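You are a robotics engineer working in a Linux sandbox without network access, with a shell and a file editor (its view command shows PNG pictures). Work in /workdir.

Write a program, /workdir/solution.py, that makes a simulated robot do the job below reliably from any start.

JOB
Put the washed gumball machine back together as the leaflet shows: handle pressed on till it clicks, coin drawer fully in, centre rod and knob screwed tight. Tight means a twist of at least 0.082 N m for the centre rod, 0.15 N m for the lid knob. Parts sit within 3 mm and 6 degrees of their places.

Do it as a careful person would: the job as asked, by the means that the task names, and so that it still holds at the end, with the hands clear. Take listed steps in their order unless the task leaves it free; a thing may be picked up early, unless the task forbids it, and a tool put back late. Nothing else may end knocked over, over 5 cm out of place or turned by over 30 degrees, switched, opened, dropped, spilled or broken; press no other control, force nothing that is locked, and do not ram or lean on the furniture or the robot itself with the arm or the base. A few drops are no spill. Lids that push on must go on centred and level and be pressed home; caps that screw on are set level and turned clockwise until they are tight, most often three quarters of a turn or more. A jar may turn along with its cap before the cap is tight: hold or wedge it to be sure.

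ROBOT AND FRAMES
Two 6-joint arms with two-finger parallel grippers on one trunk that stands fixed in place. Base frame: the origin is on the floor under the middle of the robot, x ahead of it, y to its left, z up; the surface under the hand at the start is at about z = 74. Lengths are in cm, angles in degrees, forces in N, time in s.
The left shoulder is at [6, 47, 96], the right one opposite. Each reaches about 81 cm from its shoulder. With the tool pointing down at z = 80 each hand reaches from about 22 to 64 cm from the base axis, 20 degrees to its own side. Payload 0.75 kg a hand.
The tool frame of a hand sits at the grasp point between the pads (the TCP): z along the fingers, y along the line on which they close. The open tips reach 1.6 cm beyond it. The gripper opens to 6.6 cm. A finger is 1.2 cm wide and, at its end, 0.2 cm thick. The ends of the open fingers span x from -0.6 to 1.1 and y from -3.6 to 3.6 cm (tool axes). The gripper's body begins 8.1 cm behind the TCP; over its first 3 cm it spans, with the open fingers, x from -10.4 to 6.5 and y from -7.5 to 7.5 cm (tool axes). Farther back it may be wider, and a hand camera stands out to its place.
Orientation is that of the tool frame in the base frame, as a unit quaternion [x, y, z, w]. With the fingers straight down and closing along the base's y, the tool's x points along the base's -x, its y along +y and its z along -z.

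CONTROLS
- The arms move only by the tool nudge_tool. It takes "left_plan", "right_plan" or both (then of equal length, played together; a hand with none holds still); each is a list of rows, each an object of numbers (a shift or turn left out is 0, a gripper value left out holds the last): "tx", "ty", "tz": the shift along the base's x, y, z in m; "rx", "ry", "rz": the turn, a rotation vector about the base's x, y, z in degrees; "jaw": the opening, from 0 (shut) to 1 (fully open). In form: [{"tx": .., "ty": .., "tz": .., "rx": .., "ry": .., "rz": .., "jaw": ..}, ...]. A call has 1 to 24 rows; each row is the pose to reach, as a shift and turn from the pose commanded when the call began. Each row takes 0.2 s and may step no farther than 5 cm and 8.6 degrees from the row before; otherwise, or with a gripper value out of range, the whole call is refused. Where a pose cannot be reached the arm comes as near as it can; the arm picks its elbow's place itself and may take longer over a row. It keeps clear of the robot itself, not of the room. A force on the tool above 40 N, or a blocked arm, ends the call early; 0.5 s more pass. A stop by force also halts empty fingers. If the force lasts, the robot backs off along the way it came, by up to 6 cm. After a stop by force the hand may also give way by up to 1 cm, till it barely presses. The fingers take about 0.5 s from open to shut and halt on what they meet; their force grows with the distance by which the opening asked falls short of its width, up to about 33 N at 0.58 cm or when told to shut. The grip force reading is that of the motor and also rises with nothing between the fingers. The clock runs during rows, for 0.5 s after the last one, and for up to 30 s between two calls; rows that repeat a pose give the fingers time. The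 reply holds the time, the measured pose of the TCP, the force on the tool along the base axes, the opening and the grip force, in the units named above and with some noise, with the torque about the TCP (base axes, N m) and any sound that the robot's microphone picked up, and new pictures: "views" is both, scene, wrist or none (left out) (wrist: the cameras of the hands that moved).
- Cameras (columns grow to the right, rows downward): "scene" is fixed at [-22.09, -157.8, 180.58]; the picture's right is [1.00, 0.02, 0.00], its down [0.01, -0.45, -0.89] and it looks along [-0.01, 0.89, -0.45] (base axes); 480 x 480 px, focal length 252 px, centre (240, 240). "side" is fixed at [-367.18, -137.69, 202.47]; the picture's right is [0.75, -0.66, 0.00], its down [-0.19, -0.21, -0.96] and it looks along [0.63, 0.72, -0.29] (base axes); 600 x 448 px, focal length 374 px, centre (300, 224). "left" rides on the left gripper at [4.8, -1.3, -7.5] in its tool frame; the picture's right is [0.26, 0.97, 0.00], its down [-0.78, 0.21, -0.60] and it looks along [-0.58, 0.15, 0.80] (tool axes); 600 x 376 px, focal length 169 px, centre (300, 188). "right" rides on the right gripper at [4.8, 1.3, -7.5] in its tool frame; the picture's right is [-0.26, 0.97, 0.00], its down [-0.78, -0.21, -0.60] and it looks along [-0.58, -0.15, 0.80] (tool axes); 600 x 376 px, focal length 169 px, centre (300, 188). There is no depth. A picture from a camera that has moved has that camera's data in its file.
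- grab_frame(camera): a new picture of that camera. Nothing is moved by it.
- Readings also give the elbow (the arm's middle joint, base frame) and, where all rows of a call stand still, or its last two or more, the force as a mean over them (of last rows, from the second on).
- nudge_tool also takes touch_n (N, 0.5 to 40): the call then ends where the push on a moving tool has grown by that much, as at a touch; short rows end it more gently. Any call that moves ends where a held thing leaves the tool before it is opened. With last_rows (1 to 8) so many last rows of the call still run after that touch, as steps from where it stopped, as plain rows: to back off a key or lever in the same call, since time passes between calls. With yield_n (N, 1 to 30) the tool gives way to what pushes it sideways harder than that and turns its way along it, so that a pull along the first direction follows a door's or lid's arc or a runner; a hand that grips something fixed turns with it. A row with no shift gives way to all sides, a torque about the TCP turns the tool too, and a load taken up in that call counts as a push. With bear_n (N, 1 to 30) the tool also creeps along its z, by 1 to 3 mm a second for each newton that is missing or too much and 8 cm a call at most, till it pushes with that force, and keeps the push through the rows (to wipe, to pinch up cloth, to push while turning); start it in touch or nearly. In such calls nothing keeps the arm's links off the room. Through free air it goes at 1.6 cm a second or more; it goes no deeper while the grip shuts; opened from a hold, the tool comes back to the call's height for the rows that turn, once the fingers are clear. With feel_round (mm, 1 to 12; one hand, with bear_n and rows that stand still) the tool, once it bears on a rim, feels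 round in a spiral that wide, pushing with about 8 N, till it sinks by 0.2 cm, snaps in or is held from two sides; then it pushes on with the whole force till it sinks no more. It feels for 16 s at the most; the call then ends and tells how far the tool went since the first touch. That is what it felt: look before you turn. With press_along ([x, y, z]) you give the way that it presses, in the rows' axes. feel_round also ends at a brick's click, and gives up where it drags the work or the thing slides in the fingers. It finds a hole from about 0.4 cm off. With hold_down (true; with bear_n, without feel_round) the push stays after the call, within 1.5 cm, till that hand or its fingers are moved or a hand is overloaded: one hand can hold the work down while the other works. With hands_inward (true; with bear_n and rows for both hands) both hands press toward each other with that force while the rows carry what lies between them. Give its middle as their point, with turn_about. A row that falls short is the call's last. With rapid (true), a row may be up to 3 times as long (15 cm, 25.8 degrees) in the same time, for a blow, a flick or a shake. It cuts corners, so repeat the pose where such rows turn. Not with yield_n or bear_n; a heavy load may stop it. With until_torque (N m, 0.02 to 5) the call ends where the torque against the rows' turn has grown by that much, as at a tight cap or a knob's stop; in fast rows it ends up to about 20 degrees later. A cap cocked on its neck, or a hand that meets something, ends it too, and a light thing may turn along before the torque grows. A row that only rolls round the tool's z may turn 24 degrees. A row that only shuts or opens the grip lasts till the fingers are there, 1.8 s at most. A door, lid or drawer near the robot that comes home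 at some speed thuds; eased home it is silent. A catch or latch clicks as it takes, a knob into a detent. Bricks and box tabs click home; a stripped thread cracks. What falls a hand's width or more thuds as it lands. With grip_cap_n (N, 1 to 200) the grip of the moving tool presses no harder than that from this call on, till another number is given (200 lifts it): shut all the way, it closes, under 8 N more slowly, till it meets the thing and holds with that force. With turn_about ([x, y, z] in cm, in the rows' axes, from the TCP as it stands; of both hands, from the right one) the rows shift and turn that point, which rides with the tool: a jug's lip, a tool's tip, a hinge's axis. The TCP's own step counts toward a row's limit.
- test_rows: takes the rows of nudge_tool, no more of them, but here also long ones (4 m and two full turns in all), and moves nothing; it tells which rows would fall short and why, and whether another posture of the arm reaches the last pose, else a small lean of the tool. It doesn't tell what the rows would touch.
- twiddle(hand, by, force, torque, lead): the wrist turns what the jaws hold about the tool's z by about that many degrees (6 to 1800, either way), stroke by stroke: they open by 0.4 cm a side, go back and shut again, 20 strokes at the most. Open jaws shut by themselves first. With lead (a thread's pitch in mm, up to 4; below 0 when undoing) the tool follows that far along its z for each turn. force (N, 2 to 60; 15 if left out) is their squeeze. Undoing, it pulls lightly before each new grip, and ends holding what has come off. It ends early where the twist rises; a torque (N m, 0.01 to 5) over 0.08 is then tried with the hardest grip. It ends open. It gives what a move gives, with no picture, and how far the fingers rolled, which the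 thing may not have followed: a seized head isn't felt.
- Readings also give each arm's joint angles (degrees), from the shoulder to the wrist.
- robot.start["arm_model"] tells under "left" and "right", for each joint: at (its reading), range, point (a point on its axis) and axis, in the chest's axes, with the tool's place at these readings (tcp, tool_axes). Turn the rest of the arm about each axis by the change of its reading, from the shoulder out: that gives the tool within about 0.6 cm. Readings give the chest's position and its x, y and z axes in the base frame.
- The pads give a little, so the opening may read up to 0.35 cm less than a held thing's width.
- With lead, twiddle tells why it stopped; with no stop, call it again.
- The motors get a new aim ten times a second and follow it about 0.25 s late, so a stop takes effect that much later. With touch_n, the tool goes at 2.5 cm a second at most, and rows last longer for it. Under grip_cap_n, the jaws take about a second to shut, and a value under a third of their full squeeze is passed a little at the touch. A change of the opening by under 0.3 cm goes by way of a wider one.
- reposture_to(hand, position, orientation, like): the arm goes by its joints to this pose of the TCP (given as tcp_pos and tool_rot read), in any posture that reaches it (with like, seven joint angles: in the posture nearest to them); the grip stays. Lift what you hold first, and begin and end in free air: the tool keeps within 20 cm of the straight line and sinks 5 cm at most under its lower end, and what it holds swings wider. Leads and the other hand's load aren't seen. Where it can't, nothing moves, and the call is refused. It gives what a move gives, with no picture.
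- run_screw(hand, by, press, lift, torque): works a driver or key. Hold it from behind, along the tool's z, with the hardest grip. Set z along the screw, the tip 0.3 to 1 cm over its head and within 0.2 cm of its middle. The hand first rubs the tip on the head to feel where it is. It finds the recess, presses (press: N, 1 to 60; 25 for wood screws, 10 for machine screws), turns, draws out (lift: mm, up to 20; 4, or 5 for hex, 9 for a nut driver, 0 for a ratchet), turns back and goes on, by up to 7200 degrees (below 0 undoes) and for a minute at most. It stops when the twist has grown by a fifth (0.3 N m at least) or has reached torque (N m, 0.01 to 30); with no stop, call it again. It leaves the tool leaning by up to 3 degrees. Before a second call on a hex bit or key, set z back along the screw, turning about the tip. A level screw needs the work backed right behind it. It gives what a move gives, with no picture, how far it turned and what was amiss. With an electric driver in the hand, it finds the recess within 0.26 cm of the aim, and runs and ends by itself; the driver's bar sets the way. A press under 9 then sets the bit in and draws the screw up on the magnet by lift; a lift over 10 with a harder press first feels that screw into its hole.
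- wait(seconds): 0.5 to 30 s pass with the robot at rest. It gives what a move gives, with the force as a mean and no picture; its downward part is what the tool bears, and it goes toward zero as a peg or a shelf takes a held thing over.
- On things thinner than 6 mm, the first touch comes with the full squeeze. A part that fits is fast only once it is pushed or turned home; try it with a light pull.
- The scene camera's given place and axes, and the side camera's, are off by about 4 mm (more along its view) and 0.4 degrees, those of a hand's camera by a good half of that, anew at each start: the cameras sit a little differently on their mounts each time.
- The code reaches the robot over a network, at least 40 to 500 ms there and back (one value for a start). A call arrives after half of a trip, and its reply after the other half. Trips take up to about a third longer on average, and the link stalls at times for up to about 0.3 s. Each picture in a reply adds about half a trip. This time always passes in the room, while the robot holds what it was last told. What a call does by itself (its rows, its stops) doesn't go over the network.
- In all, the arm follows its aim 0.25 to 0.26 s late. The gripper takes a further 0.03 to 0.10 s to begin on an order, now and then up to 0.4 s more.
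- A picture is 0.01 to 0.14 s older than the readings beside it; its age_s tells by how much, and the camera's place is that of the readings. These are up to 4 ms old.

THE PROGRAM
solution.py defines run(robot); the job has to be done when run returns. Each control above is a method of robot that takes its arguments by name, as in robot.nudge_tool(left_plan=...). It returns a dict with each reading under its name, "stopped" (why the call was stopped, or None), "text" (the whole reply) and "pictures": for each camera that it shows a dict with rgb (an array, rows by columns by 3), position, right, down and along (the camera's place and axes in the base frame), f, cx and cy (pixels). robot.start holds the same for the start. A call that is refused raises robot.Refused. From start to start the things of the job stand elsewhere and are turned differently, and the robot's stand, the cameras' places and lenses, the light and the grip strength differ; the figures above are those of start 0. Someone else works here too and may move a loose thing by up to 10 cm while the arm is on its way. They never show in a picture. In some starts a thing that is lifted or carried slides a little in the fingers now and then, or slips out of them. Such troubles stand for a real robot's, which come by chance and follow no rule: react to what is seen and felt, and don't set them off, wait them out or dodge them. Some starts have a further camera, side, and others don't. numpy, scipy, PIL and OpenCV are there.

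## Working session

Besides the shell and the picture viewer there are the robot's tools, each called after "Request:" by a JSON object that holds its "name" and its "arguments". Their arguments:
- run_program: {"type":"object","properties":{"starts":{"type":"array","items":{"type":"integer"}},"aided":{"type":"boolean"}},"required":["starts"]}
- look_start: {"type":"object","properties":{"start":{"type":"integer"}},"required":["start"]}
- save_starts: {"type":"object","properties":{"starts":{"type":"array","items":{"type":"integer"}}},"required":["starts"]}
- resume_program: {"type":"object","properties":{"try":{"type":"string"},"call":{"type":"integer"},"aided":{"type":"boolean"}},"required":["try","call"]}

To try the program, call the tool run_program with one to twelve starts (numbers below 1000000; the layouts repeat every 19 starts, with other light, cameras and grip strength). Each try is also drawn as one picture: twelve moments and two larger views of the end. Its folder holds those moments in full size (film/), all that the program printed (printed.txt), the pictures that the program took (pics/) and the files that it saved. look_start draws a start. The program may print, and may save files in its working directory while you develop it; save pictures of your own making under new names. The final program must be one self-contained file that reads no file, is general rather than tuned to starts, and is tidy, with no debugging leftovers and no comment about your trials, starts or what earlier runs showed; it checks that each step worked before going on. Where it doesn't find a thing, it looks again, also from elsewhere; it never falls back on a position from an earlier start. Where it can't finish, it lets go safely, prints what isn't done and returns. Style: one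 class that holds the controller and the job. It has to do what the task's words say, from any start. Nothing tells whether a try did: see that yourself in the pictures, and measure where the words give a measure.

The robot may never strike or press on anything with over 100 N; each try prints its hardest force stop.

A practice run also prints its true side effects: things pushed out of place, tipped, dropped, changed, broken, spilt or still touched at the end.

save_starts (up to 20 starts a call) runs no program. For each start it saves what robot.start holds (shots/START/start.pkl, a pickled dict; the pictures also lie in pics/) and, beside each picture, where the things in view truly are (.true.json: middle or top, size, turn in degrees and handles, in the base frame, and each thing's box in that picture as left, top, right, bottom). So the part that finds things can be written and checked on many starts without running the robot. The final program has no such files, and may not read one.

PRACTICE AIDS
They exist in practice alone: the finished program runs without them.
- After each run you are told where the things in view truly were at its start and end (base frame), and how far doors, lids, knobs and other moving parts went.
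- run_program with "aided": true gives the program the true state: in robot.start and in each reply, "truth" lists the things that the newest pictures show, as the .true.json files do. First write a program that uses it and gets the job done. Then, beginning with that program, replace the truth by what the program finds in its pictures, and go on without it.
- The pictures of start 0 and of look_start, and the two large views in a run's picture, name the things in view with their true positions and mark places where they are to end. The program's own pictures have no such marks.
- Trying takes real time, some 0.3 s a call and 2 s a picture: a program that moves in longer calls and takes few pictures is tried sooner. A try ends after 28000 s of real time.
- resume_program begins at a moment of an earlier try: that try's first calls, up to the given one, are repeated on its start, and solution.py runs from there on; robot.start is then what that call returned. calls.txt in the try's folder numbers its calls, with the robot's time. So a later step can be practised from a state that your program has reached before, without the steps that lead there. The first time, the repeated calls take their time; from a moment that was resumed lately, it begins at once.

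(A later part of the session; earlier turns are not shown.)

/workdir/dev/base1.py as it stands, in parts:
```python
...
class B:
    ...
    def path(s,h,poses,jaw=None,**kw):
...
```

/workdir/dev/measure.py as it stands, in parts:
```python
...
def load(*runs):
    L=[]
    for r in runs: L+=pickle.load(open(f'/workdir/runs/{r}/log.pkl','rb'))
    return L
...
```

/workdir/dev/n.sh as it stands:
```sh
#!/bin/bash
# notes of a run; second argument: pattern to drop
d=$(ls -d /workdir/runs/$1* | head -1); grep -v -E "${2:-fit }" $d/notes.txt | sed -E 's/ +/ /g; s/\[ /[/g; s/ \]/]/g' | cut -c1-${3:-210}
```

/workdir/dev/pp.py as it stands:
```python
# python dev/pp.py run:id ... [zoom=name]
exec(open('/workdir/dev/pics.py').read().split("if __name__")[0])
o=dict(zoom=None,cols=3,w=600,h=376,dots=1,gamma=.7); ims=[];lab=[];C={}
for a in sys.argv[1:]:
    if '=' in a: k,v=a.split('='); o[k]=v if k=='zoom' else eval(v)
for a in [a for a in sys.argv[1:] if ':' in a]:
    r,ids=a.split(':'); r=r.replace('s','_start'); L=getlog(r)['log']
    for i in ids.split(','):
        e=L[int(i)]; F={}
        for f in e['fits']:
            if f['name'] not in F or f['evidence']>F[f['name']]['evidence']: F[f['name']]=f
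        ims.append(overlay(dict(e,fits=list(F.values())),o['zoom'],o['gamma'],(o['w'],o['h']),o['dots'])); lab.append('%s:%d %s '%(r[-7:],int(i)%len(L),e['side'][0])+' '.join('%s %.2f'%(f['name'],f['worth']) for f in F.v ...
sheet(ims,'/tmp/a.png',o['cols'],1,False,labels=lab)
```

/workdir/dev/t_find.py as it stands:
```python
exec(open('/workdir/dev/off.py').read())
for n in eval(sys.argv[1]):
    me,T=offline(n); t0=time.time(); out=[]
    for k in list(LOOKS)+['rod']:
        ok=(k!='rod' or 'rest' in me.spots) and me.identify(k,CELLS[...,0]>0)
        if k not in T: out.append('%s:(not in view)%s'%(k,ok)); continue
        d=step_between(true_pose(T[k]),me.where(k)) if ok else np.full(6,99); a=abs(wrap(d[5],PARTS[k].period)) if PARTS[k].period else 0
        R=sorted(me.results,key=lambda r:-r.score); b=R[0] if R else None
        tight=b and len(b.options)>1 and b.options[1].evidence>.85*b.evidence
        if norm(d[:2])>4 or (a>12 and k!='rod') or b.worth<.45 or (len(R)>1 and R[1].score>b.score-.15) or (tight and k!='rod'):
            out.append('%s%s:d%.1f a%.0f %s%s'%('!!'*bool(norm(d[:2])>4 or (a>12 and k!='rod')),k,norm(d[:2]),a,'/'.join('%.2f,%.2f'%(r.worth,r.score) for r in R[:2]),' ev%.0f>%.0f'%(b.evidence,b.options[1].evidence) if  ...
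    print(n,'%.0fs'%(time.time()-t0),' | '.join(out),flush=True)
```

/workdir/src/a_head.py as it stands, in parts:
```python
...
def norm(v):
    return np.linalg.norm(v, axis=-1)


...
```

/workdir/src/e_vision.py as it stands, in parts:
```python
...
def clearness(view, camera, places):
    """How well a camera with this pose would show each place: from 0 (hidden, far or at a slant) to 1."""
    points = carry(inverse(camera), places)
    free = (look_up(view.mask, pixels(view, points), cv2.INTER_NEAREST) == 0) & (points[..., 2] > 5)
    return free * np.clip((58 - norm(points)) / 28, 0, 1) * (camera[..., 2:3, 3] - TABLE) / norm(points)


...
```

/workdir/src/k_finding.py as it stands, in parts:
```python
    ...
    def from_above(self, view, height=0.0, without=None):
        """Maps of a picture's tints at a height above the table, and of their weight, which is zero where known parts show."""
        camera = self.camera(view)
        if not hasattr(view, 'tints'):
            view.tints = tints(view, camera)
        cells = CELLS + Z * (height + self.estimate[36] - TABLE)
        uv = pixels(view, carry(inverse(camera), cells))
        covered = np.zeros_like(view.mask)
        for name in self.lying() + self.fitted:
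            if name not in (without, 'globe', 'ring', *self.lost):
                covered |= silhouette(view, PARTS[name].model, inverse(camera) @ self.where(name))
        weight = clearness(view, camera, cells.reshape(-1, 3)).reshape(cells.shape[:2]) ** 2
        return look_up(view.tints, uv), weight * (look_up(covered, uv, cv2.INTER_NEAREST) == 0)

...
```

```bash
cd /workdir; export OMP_NUM_THREADS=1; python - <<'E'
import sys; sys.path.insert(0,'/workdir/dev'); from sub import *
sub('src/k_finding.py',"clearness(view, camera, cells.reshape(-1, 3)).reshape(cells.shape[:2]) ** 2","clearness(view, camera, cells) ** 2")
E
(python dev/t_find.py 'range(19,28)' > /tmp/f1 2>&1 & python dev/t_find.py 'range(28,38)' > /tmp/f2 2>&1; wait); cat /tmp/f1 /tmp/f2
```

```text
19 51s plate:d1.1 a0 0.58,0.86/0.34,0.79
20 41s knob:d0.1 a0 0.59,0.96/0.44,0.83 | plate:d0.2 a1 0.61,0.89/0.40,0.84
21 51s plate:d1.0 a2 0.56,0.86/0.36,0.79
22 34s knob:d0.6 a0 0.55,0.91/0.42,0.84 | plate:d0.8 a0 0.73,0.96/0.38,0.83
23 66s body:d1.3 a2 0.34,0.39/0.34,0.38 | knob:d0.5 a0 0.43,0.82/0.47,0.65
24 36s 
25 55s 
26 49s 
27 55s 
28 51s knob:d0.3 a0 0.44,0.82/0.37,0.64
29 47s globe:d0.3 a0 0.43,0.71/0.19,0.21 | knob:d0.5 a0 0.55,0.90/0.32,0.78 | plate:d0.2 a0 0.58,0.88/0.39,0.86
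30 46s globe:d0.6 a0 0.39,0.67/0.15,0.16
31 49s 
32 47s 
33 58s 
34 51s knob:d0.2 a0 0.44,0.78/0.36,0.63
35 41s 
36 54s handle:d0.6 a1 0.50,0.83/0.46,0.71
37 47s globe:d0.3 a0 0.42,0.65/0.18,0.20
```

```bash
cd /workdir; export OMP_NUM_THREADS=1; cat > dev/moved.py <<'E'
import sys,glob,pickle,numpy as np
for f in sorted(sum([glob.glob(f'/workdir/runs/{r}*/log.pkl') for r in sys.argv[1:]],[])):
    try: L=pickle.load(open(f,'rb'))['log']
    except Exception: continue
    last={}; held=set()
    for i,e in enumerate(L):
        if e['held']: held.add(e['held'])
        for k,t in e['truth'].items():
            c=np.array(t['centre'])
            if k in last and k not in held and np.linalg.norm(c-last[k][1])>1: print(f.split('/')[-2],k,'pics',last[k][0],i,'by',(c-last[k][1]).round(1),'yaw',t['yaw']-last[k][2],'camera',(e['camera'][:3,3]-last[k][1]).round(0))
            last[k]=(i,c,t['yaw'])
E
python dev/moved.py 00 01 02 | head -30; python dev/pp.py 025s1:30,31,32 025s9:22 025s7:20,21 zoom=all cols=3 w=500 h=313;  dev/n.sh 025_start1 'xx' 150 | sed -n '/^\[239/,/^\[254/p' | grep -v 'score 0.[012]' | head -24; dev/n.sh 025_start7 'fit |offset' 150 | grep -B5 TROUBLE | head -30;  dev/n.sh 025_start9 'xx' 150 | grep -B4 'was missed'
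```

```text
[239 c108 p30] fit drawer pic 29 score 0.54 weight 75.23 share 0.31 off [0. -0. -0. -0. 0. -0.] sd [0. 0. 0. 0. 0. 0.]
[239 c108 p30] fit drawer pic 29 score 0.70 weight 74.60 share 0.31 off [0.01 -0. -0.04 0. 0.21 0.04] sd [0.1 0. 0.1 0.1 1.2 0.1]
[239 c108 p30] fit body pic 29 score 0.58 weight 162.13 share 0.20 off [0.01 -0.03 0.02 -0.16 0.03 0.18] sd [0.4 0.4 0.1 0.2 0.2 2.8]
[239 c108 p30] offset push_home [0.03 0.09 0.03] [-0. -0.1 -0.1] [13. -7. 1.]
[245 c112 p31] fit machine pic 30 score 0.67 weight 264.30 share 0.30 off [0.03 0.04 0.03 0.06 -0.26 0.] sd [0.4 0.4 0.1 0.2 0.2 4.2]
[245 c112 p31] fit drawer pic 30 score 0.36 weight 168.62 share 0.82 off [0. -0.01 0.07 -0.97 0.56 0.22] sd [0.1 0.1 0.1 1.5 1.5 1.5]
[249 c114 p32] fit machine pic 31 score 0.74 weight 353.58 share 0.42 off [-0.02 -0.05 0.05 0.01 0.03 -0.13] sd [0.4 0.4 0.1 0.2 0.2 4.3]
[249 c114 p32] fit drawer pic 31 score 0.33 weight 123.51 share 0.81 off [-0.03 0.02 -0.09 0.71 0.04 -0.39] sd [0.1 0.1 0.1 1.5 1.5 1.5]
[254 c116 p33] fit machine pic 32 score 0.67 weight 312.60 share 0.40 off [0.01 0.07 0.08 0.18 -0.09 0.15] sd [0.4 0.4 0.1 0.2 0.2 4.2]
[199 c80 p24] truth plate [50.9, -32.9, 74.8] yaw 174.00 tilt 0 [74.0, 75.7]
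[199 c80 p24] DRAG right [49.64 -5.95] 39.15 13.51
[199 c80 p24] take body right lean 40.00 cost 13.51
[227 c92 p26] gap 0.93 of 0.70
[243 c101 p30] <nudge_tool> stopped in row 7 (right hand): the force on the tool passed its limit at 40 N ; the commanded pose is now the measured one
[250 c104 p30] TROUBLE a short move lies out of reach slide < let_go < drag < drag < bring_body
--
[282 c118 p32] gap 0.68 of 0.70
[317 c133 p37] now [43.81 -7.57] -85.97
[317 c133 p37] truth body [43.3, -7.3, 78.5] yaw -85.00 tilt 0 [74.0, 83.0]
[317 c133 p37] INSTALL drawer
[317 c133 p37] take drawer right lean 30.00 cost 1.18
[322 c135 p38] TROUBLE the coin drawer is not where it was lose < sight < take < take < pick
--
[820 c383 p97] seated True
[820 c383 p97] TRUE wheel in body [-0.05 -0. 7.2] yaw 0.00 tilt 0 body [32.9, -3.6, 78.5] -97.00 0
[820 c383 p97] DONE wheel
[820 c383 p97] INSTALL baffle
[820 c383 p97] take baffle right lean 20.00 cost 1.95
[854 c397 p99] TROUBLE the baffle plate was missed lose < take < take < pick < fetch
--
[925 c433 p108] take rod right lean 30.00 cost 4.21
[955 c445 p110] gap 1.11 of 1.21
[958 c447 p111] fetched rod hold [0.04 -0. 0.01 0.27 -0.07 0.]
[1015 c470 p114] <nudge_tool> heard: thud, thud
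[1017 c470 p114] take rod right lean 0.00 cost 4.21
[1021 c472 p115] TROUBLE the centre rod is not where it was lose < sight < take < take < straighten
[139 c58 p21] MOVE drawer 2.90 [44.37 -39.53]
[139 c58 p21] take drawer right lean 0.00 cost 2.90
[151 c61 p22] fit drawer pic 21 score 0.73 weight 191.20 share 0.84 off [0.14 -0.03 0.08 -0.07 -0.04 -0.09] sd [0.2 0.2 0.1 0.3 0.2 0.7]
[153 c63 p23] fit drawer pic 22 score 0.68 weight 216.22 share 0.82 off [0.06 0.01 0.03 -0.02 -0.01 -0.02] sd [0.1 0.1 0.1 0.3 0.2 0.3]
[158 c66 p23] TROUBLE the coin drawer was missed lose < take < take < pick < moveTraceback (most recent call last):
  File "/workdir/dev/moved.py", line 11, in <module>
    last[k]=(i,c,t['yaw'])
                 ~^^^^^^^
KeyError: 'yaw'
```

View /tmp/a.png

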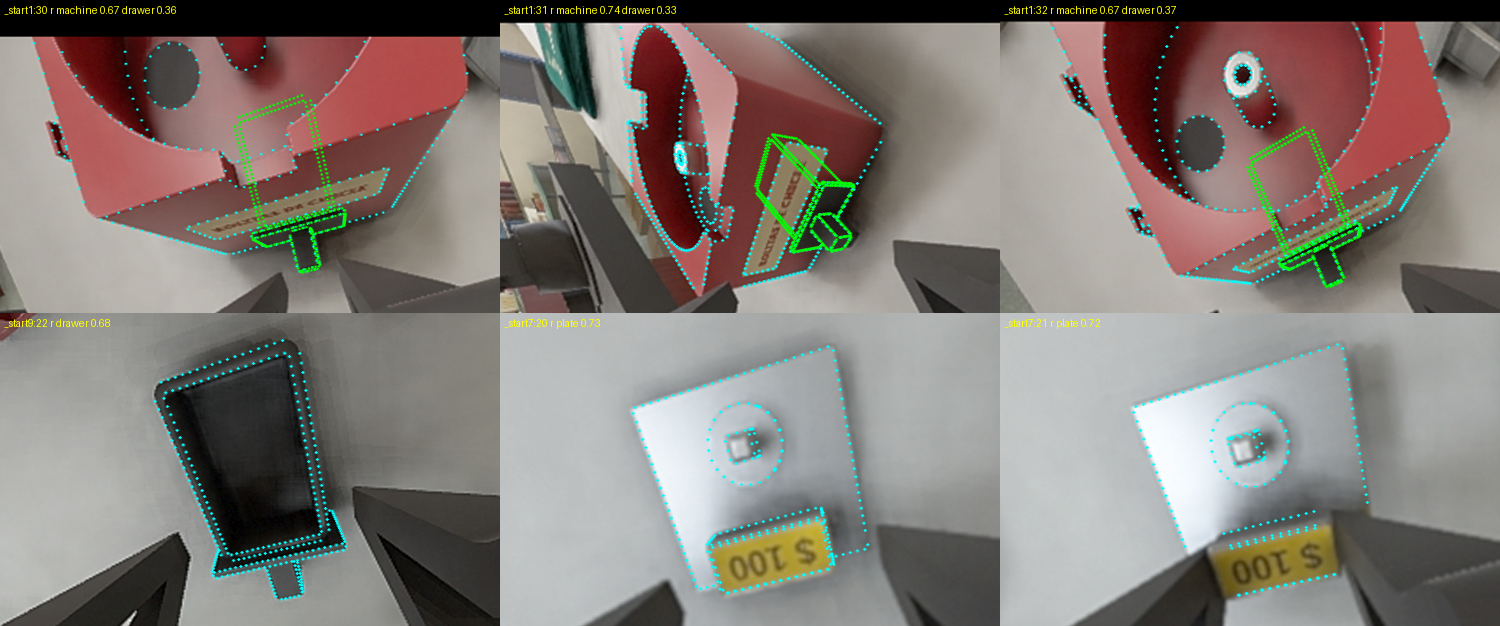

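```bash
cd /workdir; wc -l src/*.py dev/*.py; cat src/a_head.py src/b_shapes.py
```

```text
   110 src/a_head.py
   144 src/b_shapes.py
   134 src/c_parts.py
   138 src/d_arm.py
   233 src/e_vision.py
    90 src/f_holds.py
   460 src/g_core.py
   202 src/h_planning.py
   133 src/i_handling.py
   273 src/j_fitting.py
   109 src/k_finding.py
    48 src/y_job.py
    39 dev/base0.py
    99 dev/base1.py
     4 dev/common.py
    94 dev/devbase.py
    27 dev/fake.py
    14 dev/fr.py
    35 dev/kin.py
     8 dev/lib.py
    26 dev/logs.py
    42 dev/m_body.py
    25 dev/m_finger.py
    24 dev/m_finger2.py
    25 dev/m_globe.py
    25 dev/m_globe2.py
    21 dev/m_more.py
    47 dev/m_parts.py
   103 dev/measure.py
    11 dev/moved.py
    20 dev/off.py
    22 dev/pics.py
    31 dev/plantest.py
    13 dev/pp.py
    47 dev/refit.py
    18 dev/show.py
     4 dev/sub.py
    12 dev/t_find.py
    16 dev/t_globe.py
    34 dev/t_hold.py
     8 dev/truth.py
    16 dev/v_hand.py
    20 dev/x1.py
    20 dev/x2.py
    12 dev/x3.py
    46 dev/x4.py
    15 dev/x5.py
    64 dev/x6.py
    50 dev/x7.py
    26 dev/x8.py
     7 dev/x9.py
  3244 total
"""Puts the gumball machine together, guided by part models that are fitted to the hand cameras' pictures.

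Lengths are in cm and angles in degrees. A pose is a 4 x 4 matrix; most functions also take stacks of them.
"""
from itertools import product
from types import SimpleNamespace

import cv2
import numpy as np
from scipy.sparse.csgraph import dijkstra
from scipy.spatial import cKDTree
from scipy.spatial.transform import Rotation

X, Y, Z = np.eye(3)
TABLE = 74.0


# ---------------------------------------------------------------- poses

def norm(v):
    return np.linalg.norm(v, axis=-1)


def dot(a, b):
    return (a * b).sum(-1)


def unit(v):
    return v / np.maximum(norm(v), 1e-9)[..., None]


def wrap(angle, period=360):
    return (angle + period / 2) % period - period / 2


def angle_between(a, b):
    return np.degrees(np.arccos(np.clip(dot(unit(a), unit(b)), -1, 1)))


def turn(vector):
    """Rotation matrix of a rotation vector."""
    vector = np.asarray(vector, float)
    return Rotation.from_rotvec(vector.reshape(-1, 3), degrees=True).as_matrix().reshape(vector.shape + (3,))


def rotvec(p):
    return Rotation.from_matrix(p[..., :3, :3].reshape(-1, 3, 3)).as_rotvec(degrees=True).reshape(p.shape[:-2] + (3,))


def pose(position=(0, 0, 0), rotation=np.eye(3)):
    out = np.zeros(np.broadcast_shapes(np.shape(position)[:-1], rotation.shape[:-2]) + (4, 4))
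    out[..., :3, :3], out[..., :3, 3], out[..., 3, 3] = rotation, position, 1
    return out


def shift(x=0, y=0, z=0):
    return pose(np.stack(np.broadcast_arrays(x, y, z), -1))


def spin(axis, angle):
    """Turn about X, Y or Z."""
    a, k = np.radians(angle), int(axis.argmax())
    i, j = (k + 1) % 3, (k + 2) % 3
    out = np.zeros(np.shape(a) + (4, 4))
    out[..., k, k] = out[..., 3, 3] = 1
    out[..., i, i] = out[..., j, j] = np.cos(a)
    out[..., j, i], out[..., i, j] = np.sin(a), -np.sin(a)
    return out


def inverse(p):
    back = np.swapaxes(p[..., :3, :3], -1, -2)
    return pose(-(back @ p[..., :3, 3:])[..., 0], back)


def carry(p, points):
    """Points (or one point) of a frame, as they lie when the frame has pose p."""
    points = np.asarray(points, float)
    return points @ np.swapaxes(p[..., :3, :3], -1, -2) + (p[..., :3, 3] if points.ndim == 1 or p.ndim == 2 else p[..., None, :3, 3])


def moved(p, step):
    """The pose after a step (three shifts, three turns) in its own axes."""
    return p @ pose(step[..., :3], turn(step[..., 3:]))


def step_between(a, b):
    d = inverse(a) @ b
    return np.concatenate([d[..., :3, 3], rotvec(d)], -1)


def spread(*sigmas):
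    """Covariance of a step; two values stand for all shifts and all turns."""
    return np.diag(np.repeat(sigmas, 6 // len(sigmas)) ** 2.0)


def seen_from(p, covariance):
    """Covariance of a frame's step, as the step of the frame that has pose p in it."""
    back, lever = p[:3, :3].T, np.cross(p[:3, 3], np.eye(3))
    m = np.block([[back, np.radians(back @ lever)], [np.zeros((3, 3)), back]])
    return m @ covariance @ m.T


def heading(p):
    return np.degrees(np.arctan2(p[..., 1, 0] - p[..., 0, 1], p[..., 0, 0] + p[..., 1, 1]))


def grid(*axes):
    """All combinations of the values, as one flat array for each axis."""
    return [a.ravel() for a in np.meshgrid(*axes, indexing='ij')]

# ---------------------------------------------------------------- shapes
# A shape is a pair: triangles that hide what lies behind them, and edge segments that show in a picture.
# A segment is a row of: start, end, the two face normals beside it, and its rounding.
# A rounding below zero marks the outline of a turned surface, whose place depends on the view;
# such a row holds the surface's normal, its axis and the radii at both ends.

NO_FACES, NO_EDGES = np.zeros((0, 3, 3)), np.zeros((0, 15))
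SOFT = 0.12  # an edge this round shows only where it borders the shape


def segment(a, b, n1=(0, 0, 0), n2=None, rounding=0.0, radii=(0, 0)):
    return np.r_[a, b, n1, n1 if n2 is None else n2, rounding, radii]


def join(*shapes):
    return (np.concatenate([s[0] for s in shapes]).reshape(-1, 3, 3), np.concatenate([s[1] for s in shapes]))


def placed(p, shape):
    s = shape[1].copy()
    s[:, 0:3], s[:, 3:6] = carry(p, s[:, 0:3]), carry(p, s[:, 3:6])
    s[:, 6:9], s[:, 9:12] = s[:, 6:9] @ p[:3, :3].T, s[:, 9:12] @ p[:3, :3].T
    return carry(p, shape[0]), s


def plain(shape):
    """The shape without its edges."""
    return shape[0], NO_EDGES


def wire(shape):
    """The shape's edges alone."""
    return NO_FACES, shape[1]


def lines(points, normal=(0, 0, 0), closed=False):
    points = list(points) + list(points[:1] if closed else [])
    return NO_FACES, np.array([segment(a, b, normal) for a, b in zip(points, points[1:])])


def arc(radius, z, start=0, end=360, centre=(0, 0), pieces=24):
    a = np.radians(np.linspace(start, end, pieces + 1))
    r = radius / np.cos((a[1] - a[0]) / 2)
    return np.c_[centre[0] + r * np.cos(a), centre[1] + r * np.sin(a), np.full(len(a), z)]


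def prism(corners, z0, z1, side=0.0, top=0.0, foot=0.0):
    """Upright prism over a convex, anticlockwise outline; side, top and foot round its edges."""
    low, high = (np.c_[np.array(corners, float), np.full(len(corners), z)] for z in (z0, z1))
    ahead = unit(np.roll(low, -1, 0) - low)
    out = np.cross(ahead, Z)
    faces, edges = [], []
    for i in range(len(low)):
        j = (i + 1) % len(low)
        faces += [(low[i], low[j], high[j]), (low[i], high[j], high[i])]
        if 0 < i < len(low) - 1:
            faces += [(high[0], high[i], high[j]), (low[0], low[j], low[i])]
        inset = side * (out[i] + out[i - 1]) / (1 + out[i] @ out[i - 1])
        edges.append(segment(low[i] - inset + Z * foot, high[i] - inset - Z * top, out[i], out[i - 1], side))
        for ring, up, r in ((high, Z, top), (low, -Z, foot)):
            inset = r * (out[i] + up)
            edges.append(segment(ring[i] - inset + side * ahead[i], ring[j] - inset - side * ahead[i], out[i], up, r))
    return np.array(faces), np.array(edges)


def box(x0, x1, y0, y1, z0, z1, **rounding):
    return prism([(x0, y0), (x1, y0), (x1, y1), (x0, y1)], z0, z1, **rounding)


def lathe(profile, sides=20, crease=25):
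    """Turned shape about z. The profile (radius, height) runs up the outside and down the inside."""
    profile = np.array(profile, float)
    along = unit(np.diff(profile, axis=0))
    normals = np.c_[along[:, 1], -along[:, 0]]
    a = np.linspace(0, 2 * np.pi, sides + 1)
    rings = [np.c_[r * np.cos(a), r * np.sin(a), np.full(sides + 1, z)] for r, z in profile]
    faces, edges = [], []
    for k, n in enumerate(normals):
        p, q = rings[k], rings[k + 1]
        faces += [np.stack([p[:-1], p[1:], q[1:]], 1), np.stack([p[:-1], q[1:], q[:-1]], 1)]
        if n[0] > 0.3:
            edges += [segment(p[0], q[0], (n[0], 0, n[1]), Z, r, profile[k:k + 2, 0]) for r in (-1, -2)]
    for k, (r, z) in enumerate(profile):
        before, after = normals[max(k - 1, 0)], normals[min(k, len(normals) - 1)]
        soft = SOFT * (0 < k < len(normals) and before @ after > np.cos(np.radians(crease)))
        inset = soft * unit(before + after)
        ring = arc(r - inset[0], z - inset[1], pieces=12 if r < 0.95 else 20 if r < 2.5 else 40)
        for p, q in zip(ring, ring[1:]) if r > 0 else ():
            out = unit((p + q) * (1, 1, 0))
            edges.append(segment(p, q, out * before[0] + Z * before[1], out * after[0] + Z * after[1], soft))
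    return np.concatenate(faces), np.array(edges)


def sampled(shape, spacing, contrast=3.0):
    """Model of a shape: its triangles, points along its edges, and the contrast at which an edge counts half."""
    faces, s = shape
    length = norm(s[:, 3:6] - s[:, 0:3])
    count = np.maximum(1, np.round(length / spacing)).astype(int) if np.isscalar(spacing) else spacing
    part = np.concatenate([(np.arange(n) + 0.5) / n for n in count])[:, None]
    s = np.repeat(s, count, 0)
    faces = faces[norm(np.cross(faces[:, 1] - faces[:, 0], faces[:, 2] - faces[:, 0])) > 1e-6]
    return dict(faces=faces, point=s[:, 0:3] + part * (s[:, 3:6] - s[:, 0:3]), along=unit(s[:, 3:6] - s[:, 0:3]),
                n1=s[:, 6:9], n2=s[:, 9:12], rounding=s[:, 12], count=count, spacing=np.repeat(length / count, count),
                radius=s[:, 13] + part[:, 0] * (s[:, 14] - s[:, 13]), contrast=contrast)


def outline(model, eye):
    """Edge points as seen from eye: place, direction, which way is outward and whether they face it."""
    p, t, n1, n2, r = (model[k] for k in ('point', 'along', 'n1', 'n2', 'rounding'))
    sight = eye - p
    front1, front2 = ((n * sight).sum(1) + 1e-9 > np.maximum(r, 0) for n in (n1, n2))
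    border, facing = front1 != front2, front1 | front2
    graze = unit(np.cross(t, sight))
    graze *= np.sign((graze * (n1 + n2)).sum(1))[:, None]
    out = np.where(border[:, None], graze, unit(n1 + n2))
    p, t = p + np.maximum(r, 0)[:, None] * out, t.copy()
    facing &= border | (r < SOFT)
    turned = r < 0
    if turned.any():
        axis, radial, radius = n2[turned], unit(n1[turned] - n2[turned] * dot(n1, n2)[turned, None]), model['radius'][turned]
        centre = p[turned] - radial * radius[:, None]
        rise, slope = dot(eye - centre, axis), dot(n1, n2)[turned]
        toward = eye - centre - axis * rise[:, None]
        cosine = (radius - rise * slope / np.sqrt(1 - slope ** 2)) / np.maximum(norm(toward), 1e-6)
        a = ((2 * r[turned] + 3) * np.arccos(np.clip(cosine, -1, 1)))[:, None]
        side = unit(toward) * np.cos(a) + np.cross(axis, unit(toward)) * np.sin(a)
        p[turned] = centre + side * radius[:, None]
        t[turned] = side * dot(t[turned], radial)[:, None] + axis * dot(t[turned], axis)[:, None]
        out[turned] = side * np.sqrt(1 - slope ** 2)[:, None] + axis * slope[:, None]
        facing[turned] = np.abs(cosine) < 0.99
    return p, t, out, facing


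def hidden(points, faces, slack):
    """Which points lie behind a triangle; both are in the camera's frame."""
    a, b, c = faces[:, 0], faces[:, 1], faces[:, 2]
    volume = (a * np.cross(b, c)).sum(1)
    a, b, c, volume = (v[volume < 0] for v in (a, b, c, volume))
    rays = unit(points).astype(np.float32)
    u, v, w = (rays @ np.cross(p, q).T.astype(np.float32) for p, q in ((a, b), (b, c), (c, a)))
    limit = (norm(points) - slack).astype(np.float32)[:, None]
    return ((u <= 0) & (v <= 0) & (w <= 0) & ((u + v + w) * limit < volume.astype(np.float32))).any(1)
```

```bash
cd /workdir; cat src/c_parts.py src/d_arm.py
```

```text
# ---------------------------------------------------------------- the parts
# Each part's frame lies under its middle as it stands on the table. The body's front is its -y side.

def rectangle(x0, x1, y0, y1, z=0.0, normal=(0, 0, 0)):
    return lines([(x0, y0, z), (x1, y0, z), (x1, y1, z), (x0, y1, z)], normal, closed=True)


def mirrored(x0, x1, *rest, **rounding):
    return join(box(x0, x1, *rest, **rounding), box(-x1, -x0, *rest, **rounding))


def body_shape():
    half, bore, floor, notch = 5.5, 4.8, 6.2, 0.95
    start = np.degrees(np.arcsin(notch / bore))
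    rim = arc(bore, 9, start, 180 - start, pieces=12)
    inner = rim[:, :2]
    outer = inner * half / np.abs(inner).max(1)[:, None]
    outer[[0, 3, 9, 12]] = (half, notch), (half, half), (-half, half), (-half, notch)
    cut = [(x, y, z) for x in (inner[0, 0], half) for y, z in ((-notch, 9), (-notch, 8.2), (notch, 8.2), (notch, 9))]
    wall = join(*[plain(prism([inner[i], outer[i], outer[i + 1], inner[i + 1]], floor, 9)) for i in range(12)],
                plain(box(bore, half, -notch, notch, floor, 8.2)), lines(rim), lines(cut[:4]), lines(cut[4:]),
                lines([cut[3], cut[7], (half, 5.1, 9)]), lines([cut[0], cut[4], (half, -5.1, 9)]),
                lines([(-5.1, half, 9), (5.1, half, 9)]))
    sides = box(-half, half, -half, half, 0, 9, side=0.44)[1][np.arange(12) % 3 != 1]
    front, flank = spin(X, 90), spin(Z, 90) @ spin(X, 90)
    return join(plain(box(-half, half, -half, half, 0, floor)), wall, placed(spin(Z, 180), wall), (NO_FACES, sides),
                lines(arc(bore - 0.02, floor)), lines(arc(1.12, floor + 0.02, centre=(0, -3), pieces=16)),
                lathe([(0.71, floor), (0.71, 8.2), (0.31, 8.2), (0.31, 8.19)], 10),
                placed(flank, join(rectangle(-4.02, 4.02, 3.84, 6.43, half, Z), rectangle(-2.1, 2.1, 0.6, 2.9, half, Z))),
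                placed(front, rectangle(-1.3, 1.3, 1.18, 3.38, half, Z)),
                mirrored(2.6, 3.11, -6, -half, 0, 8.5), mirrored(2.1, 3.11, -6.3, -6, 0, 8.5),
                box(-2.6, 2.6, -6.3, -half, 0, 0.5))


def drawer_shape():
    return join(box(-4.05, 1.68, -1.98, 1.98, 0, 2.19, side=0.25), box(1.68, 1.94, -2.4, 2.4, 0, 2.7),
                box(1.94, 4.05, -0.56, 0.56, 0.75, 2.17, side=0.1, top=0.1, foot=0.1), rectangle(-3.8, 1.42, -1.72, 1.72, 2.19))


def chute_shape():
    frame = join(mirrored(1.28, 2.5, 1.12, 1.5, 0, 3.4), box(-2.5, 2.5, 1.12, 1.5, 0, 0.73),
                 box(-2.5, 2.5, 1.12, 1.5, 2.88, 3.4), box(-1.27, 1.27, -1.5, 1.12, 0.17, 0.4))
    window = join(*[placed(spin(X, 90), rectangle(-1.28, 1.28, 0.73, 2.88, -y)) for y in (1.12, 1.5)])
    return join(plain(frame), wire(box(-2.5, 2.5, 1.12, 1.5, 0, 3.4)), window,
                mirrored(1.27, 1.55, -1.5, 1.12, 0.17, 2.16), box(-1.27, 1.27, -1.5, -1.2, 0.17, 1.38))


def plate_shape():
    shaft = join(lathe([(0.9, 0.39), (0.9, 0.7), (0, 0.7)]), box(-0.3, 0.3, -0.3, 0.3, 0.7, 1.6, top=0.08))
    return join(box(-2.5, 2.5, -2.39, 2.39, 0, 0.39), box(-1.5, 1.5, 1, 2.33, 0.39, 1.68, side=0.06, top=0.06),
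                rectangle(-1.42, 1.42, 1.08, 2.3, 1.69), placed(shift(0, -0.91), shaft))


def handle_shape():
    return join(box(-1.9, 1.9, -0.54, 0.54, 1.12, 2.39, side=0.25, top=0.25, foot=0.25),
                box(-0.7, 0.7, -0.7, 0.7, 0, 1.06))


def wheel_shape():
    holes = [placed(spin(Z, a), lines(arc(1.1, 1, centre=(3, 0), pieces=14))) for a in (0, 120, 240)]
    return join(lathe([(4.6, 0), (4.6, 1), (1.39, 1), (1.39, 1.98), (0.83, 1.98), (0.83, 0)]), *holes)


def baffle_shape():
    half = join(box(4.55, 5.4, -0.85, 0.85, 0, 0.29), rectangle(-1.39, 1.39, 1.62, 3.89, 0.29))
    return join(lathe([(4.6, 0), (4.6, 0.29), (1.13, 0.29), (1.13, 1.5), (0.5, 1.5), (0.5, 0)]),
                half, placed(spin(Z, 180), half))


def rod_shape():
    return join(lathe([(0.3, 0), (0.3, 2.1)], 8), prism(carry(spin(Z, np.arange(30, 360, 60)), X * 0.7)[:, :2], 2.1, 11.45),
                lathe([(0.3, 11.45), (0.3, 13.9), (0, 14)], 8))


def rest_shape():
    return join(box(-3, 3, -3, 3, 0, 0.5), lathe([(1.59, 0.5), (1.59, 3), (0, 3)]))


def ring_shape():
    return lathe([(4.7, 0), (4.7, 0.3), (5.5, 0.3), (5.5, 1.6), (4.95, 1.6), (4.95, 0.7), (4.2, 0.7), (4.2, 0.27)], 32)


def globe_shape():
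    outer = np.array([(4.8, 0), (4.8, 1.07), (5.56, 2), (6.11, 3.2), (6.34, 4.4), (6.23, 5.6), (5.88, 6.8), (5.02, 7.9),
                      (3.99, 9.25), (3.99, 10)])
    inner = outer - (0.29, 0)
    shell, lining = lathe(np.r_[inner[:1], outer, inner[::-1], outer[:1]], crease=179)[1], lathe(inner)[1]
    return NO_FACES, np.r_[shell[shell[:, 12] != 0], lining[lining[:, 12] < 0]]


def lid_shape():
    return lathe([(4.55, 0), (4.55, 0.89), (1.32, 1.23), (1.32, 2.31), (0.39, 2.31), (0.39, 1)])


def knob_shape():
    return lathe([(1.28, 0), (1.28, 1.38), (0.85, 1.7), (0, 1.8)])


def solid(x, y, z, rounded=False):
    """Upright block, or cylinder, between the given bounds; the hands keep clear of these."""
    low, high = np.transpose([(-v, v) if np.isscalar(v) else v for v in (x, y, z)]).astype(float)
    return SimpleNamespace(middle=(low + high) / 2, half=(high - low) / 2, radius=rounded * (high[0] - low[0]) / 2)


def disc(radius, z0, z1):
    return solid(radius, radius, (z0, z1), rounded=True)


def part(title, shape, spacing, solids, seat=None, period=360, contrast=3.0):
    """Seat is the part's pose in the finished machine, period the turn after which it looks the same (0: round)."""
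    return SimpleNamespace(title=title, shape=shape, spacing=spacing, model=sampled(shape, spacing, contrast),
                           solids=solids, seat=seat, period=period, reach=norm(shape[1][:, :2]).max())


PARTS = dict(
    body=part('body', body_shape(), 0.4, [solid(5.5, 5.5, (0, 9)), solid(3.1, (-6.3, -5.5), (0, 8.5))], np.eye(4)),
    drawer=part('coin drawer', drawer_shape(), 0.2, [solid((-4.05, 1.94), 2.4, (0, 2.7)), solid((1.94, 4.05), 0.6, (0, 2.2))],
                shift(3.84, 0, 0.6)),
    chute=part('chute', chute_shape(), 0.2, [solid(2.5, (1.1, 1.5), (0, 3.4)), solid(1.55, 1.5, (0, 2.2))],
               shift(0, -7.06, 0.5)),
    plate=part('coin plate', plate_shape(), 0.2, [solid(2.5, 2.4, (0, 0.4)), solid(1.5, (-1.3, 2.4), (0, 1.7))],
               shift(0, -5.555, 6.29) @ spin(X, 90)),
    handle=part('handle', handle_shape(), 0.12, [solid(1.9, 0.7, (0, 2.4))], shift(0, -6.255, 5.38) @ spin(X, 90), 180),
    wheel=part('dispensing wheel', wheel_shape(), 0.35, [disc(4.6, 0, 1), disc(1.4, 0, 2)], shift(z=6.2), 120),
    baffle=part('baffle plate', baffle_shape(), 0.35, [disc(4.6, 0, 0.3), solid(5.4, 0.85, (0, 0.3)), disc(1.15, 0, 1.5)],
                shift(z=8.2), 180),
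    rod=part('centre rod', rod_shape(), 0.25, [disc(0.7, 0, 14)], shift(z=7.6), 60),
    ring=part('globe ring', ring_shape(), 0.4, [disc(5.5, 0, 1.6)], shift(z=8.6), 0),
    globe=part('globe', globe_shape(), 0.4, [disc(4.8, 0, 1), disc(6.4, 1, 8), disc(4.4, 8, 10)], shift(z=9.3), 0, 1.3),
    lid=part('lid', lid_shape(), 0.35, [disc(4.55, 0, 1.2), disc(1.32, 0, 2.3)], shift(z=18.6), 0),
    knob=part('lid knob', knob_shape(), 0.15, [disc(1.3, 0, 1.8)], shift(z=20.9), 0),
    rest=part('rod rest', rest_shape(), 0.3, [solid(3, 3, (0, 0.5)), disc(1.6, 0, 3)], period=90))


# ---------------------------------------------------------------- the arms

SIDES = {'right': 1, 'left': -1}
UPPER_ARM, FOREARM, HAND, BEND = 30.585, 30.0, 19.97, 11.23
LOWEST, HIGHEST = np.array([-175, -104, 2, -175, -105, -175.]), np.array([175, 70, 178, 175, 126, 175.])
PLAY = np.array([0.17, 0.55, 0.42, 0.17, 0.22, 0.17])  # how far a joint's aim must lead before friction lets it go
DROOP = np.array([0, -0.17, -0.09, -0.7, -0.45, 0])  # how far it must lead for each N m of the arm's weight
DRAG = np.array([0, 0.075, 0, 0, 0, 0])  # how that weight adds to the play
GIVE = np.array([0.31, 0.31, 0.31, 0.75, 0.75, 3.8])  # how far a joint yields to each N m
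OPEN = 6.6
PINCH = np.array([0.35, 0, 1.0])  # where the fingertips hold a thing, in the tool's frame


def shoulder(side):
    return np.array([6, -47 * SIDES[side], 96.])


def links(side, q):
    """Poses of the upper arm, forearm, wrist and tool."""
    s, q = SIDES[side], np.moveaxis(q, -1, 0)
    upper = pose(shoulder(side)) @ spin(Z, s * q[0]) @ spin(Y, q[1] + BEND)
    fore = upper @ shift(z=UPPER_ARM) @ spin(Y, q[2] - BEND)
    wrist = fore @ shift(z=FOREARM) @ spin(Z, s * q[3]) @ spin(Y, q[4])
    return upper, fore, wrist, wrist @ shift(z=HAND) @ spin(Z, s * q[5])


def tool_at(side, q):
    return links(side, q)[3]


def postures(side, tool):
    """The two sets of joint angles that reach a tool pose (wrist bent either way); NaN where out of reach."""
    s, w = SIDES[side], carry(tool, -HAND * Z) - shoulder(side)
    d = np.where(norm(w) < UPPER_ARM + FOREARM, np.maximum(norm(w), 2), np.nan)
    swing, drop = np.degrees(np.arctan2(w[..., 1], w[..., 0])), angle_between(w, Z)
    up, down = (np.degrees(np.arccos((a * a + d * d - b * b) / (2 * a * d)))
                for a, b in ((UPPER_ARM, FOREARM), (FOREARM, UPPER_ARM)))
    m = inverse(spin(Z, swing) @ spin(Y, drop + down)) @ tool
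    return np.stack([np.stack([s * swing, drop - up - BEND, up + down + BEND,
                               s * np.degrees(np.arctan2(f * m[..., 1, 2], f * m[..., 0, 2])),
                               f * np.degrees(np.arccos(np.clip(m[..., 2, 2], -1, 1))),
                               s * np.degrees(np.arctan2(f * m[..., 2, 1], -f * m[..., 2, 0]))], -1) for f in (1, -1)])


def posture_near(side, tool, q):
    both = postures(side, tool)
    both = q + wrap(both - q)
    first = np.abs(both[0] - q).sum(-1) < np.abs(both[1] - q).sum(-1)
    return np.where(first[..., None], both[0], both[1])


def leeway(q):
    """How far the joints are from their limits, a stretched elbow and a straight wrist; negative if out of reach."""
    room = np.minimum(np.minimum(q - LOWEST, HIGHEST - q).min(-1), np.minimum(q[..., 2] - 22, np.abs(q[..., 4]) - 10))
    return np.nan_to_num(room, nan=-99)


def stiffness_cost(q):
    """Cost of pushing or pulling with a nearly stretched arm, whose friction reads as a great force."""
    return 8 * np.exp((38 - q[..., 2]) / 10)


def gravity_loads(side, q):
    """Rough torque of the arm's own weight on each joint (N m)."""
    upper, fore, wrist, _ = links(side, q)
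    masses = [(0.8, carry(upper, 20 * Z)), (0.8, carry(fore, 15 * Z)), (0.9, carry(wrist, 8 * Z))]
    loads = np.zeros(np.shape(q))
    for joint, frame, axis, first in ((1, upper, 1, 0), (2, fore, 1, 1), (3, fore, 2, 2), (4, wrist, 1, 2)):
        lever = sum(mass * (middle - frame[..., :3, 3]) for mass, middle in masses[first:])
        loads[..., joint] = 0.0981 * dot(np.cross(lever, -Z), frame[..., :3, axis])
    return loads * [1, 1, 1, SIDES[side], 1, 1]


def lead_for(side, q, force):
    """By how much the joints' aim must lead for the tool to push with this force (N)."""
    tools = tool_at(side, q + np.r_[np.zeros((1, 6)), np.eye(6)] * 0.01)
    return GIVE * ((tools[1:, :3, 3] - tools[0, :3, 3]) @ force) / np.radians(1)


def true_angles(side, errors, q):
    """Joint angles corrected for the offsets of their readings and for their sag."""
    return q + errors[..., :6] + errors[..., 6:12] * gravity_loads(side, q)


def read_angles(side, state):
    """The joint readings, refined with the more finely given places of tool and elbow."""
    given = np.delete(state[side + '_joint angles'], 2).astype(float)
    tool = pose(state[side + '_tcp_pos'], Rotation.from_quat(state[side + '_tool_rot']).as_matrix())
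    q = given + np.r_[np.zeros((1, 6)), np.eye(6)] * 0.01
    _, fore, _, tools = links(side, q)
    misfit = np.c_[step_between(tool, tools) / np.repeat([0.01, 0.05], 3),
                   (fore[:, :3, 3] - state[side + '_elbow']) / 0.03, (q - given) / 0.04]
    return given - 0.01 * np.linalg.lstsq((misfit[1:] - misfit[0]).T, misfit[0], rcond=None)[0]


def hand_balls(side, gap):
    """Balls (x, y, z, radius) that cover the hand; the first six are the fingers' ends."""
    finger = [(0.37, 0.2, 1.1, 0.45), (0.3, 0.4, 0, 0.75), (0.15, 0.8, -1.8, 1.25), (0, 1.3, -4, 1.9), (0.6, 1.6, -6.2, 2.4)]
    balls = [(x, s * (gap / 2 + y), z, r) for x, y, z, r in finger for s in (1, -1)]
    balls += [(0, y, -9.9, 2.2) for y in (-5.8, -3, 0, 3, 5.8)] + [(4.7, 1.3 * SIDES[side], -8.8, 1.9)]
    balls += [(x, y, -12, 2.9) for x in (-4, -7.8) for y in (-1.7, 1.7)]
    return np.array(balls + [(0, 0, -13.5, 4), (0, 0, -19, 4.2)])


def arm_balls(side, q, hand):
    """Middles and radii of the balls that cover hand and arm."""
    upper, fore, _, tool = links(side, q)
    middles = [carry(tool, hand[:, :3]), carry(fore, np.outer([0, 7, 14, 20, 25], Z)), carry(upper, np.outer([10, 20], Z))]
    return np.concatenate(middles, -2), np.r_[hand[:, 3], 5.5, 4.5, 4, 4, 4, 5.5, 5.5]


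def distance_to(block, points):
    d = np.abs(points - block.middle) - block.half + (block.radius, block.radius, 0)
    flat = norm(np.maximum(d[..., :2], 0)) + np.minimum(d[..., :2].max(-1), 0) - block.radius
    return np.hypot(np.maximum(flat, 0), np.maximum(d[..., 2], 0)) + np.minimum(np.maximum(flat, d[..., 2]), 0)


def balls_of(blocks, size=1.2):
    """Balls that cover some blocks."""
    balls = []
    for b in blocks:
        r = min(b.half.min() + 0.15, size)
        room = np.maximum(b.half - r + 0.1, 0)
        points = np.transpose(grid(*[np.linspace(-v, v, int(np.ceil(v / 1.6)) + 1) for v in room]))
        if b.radius:
            points[:, :2] *= np.minimum(1, room[0] / np.maximum(norm(points[:, :2]), 1e-6))[:, None]
        outermost = (np.abs(points) > room - 0.01)[:, room > 0.5].any(1) | (norm(points[:, :2]) > room[0] - 0.01)
        balls.append(np.c_[points[outermost] + b.middle, np.full(outermost.sum(), r)])
    return np.concatenate(balls)


def balls_are_fine(balls):
    return np.r_[balls[:, 3] < 1.3, np.zeros(7, bool)]


TOP_HEAVY = ('body', 'globe', 'rod', 'ring', 'wheel', 'baffle', 'lid')
```

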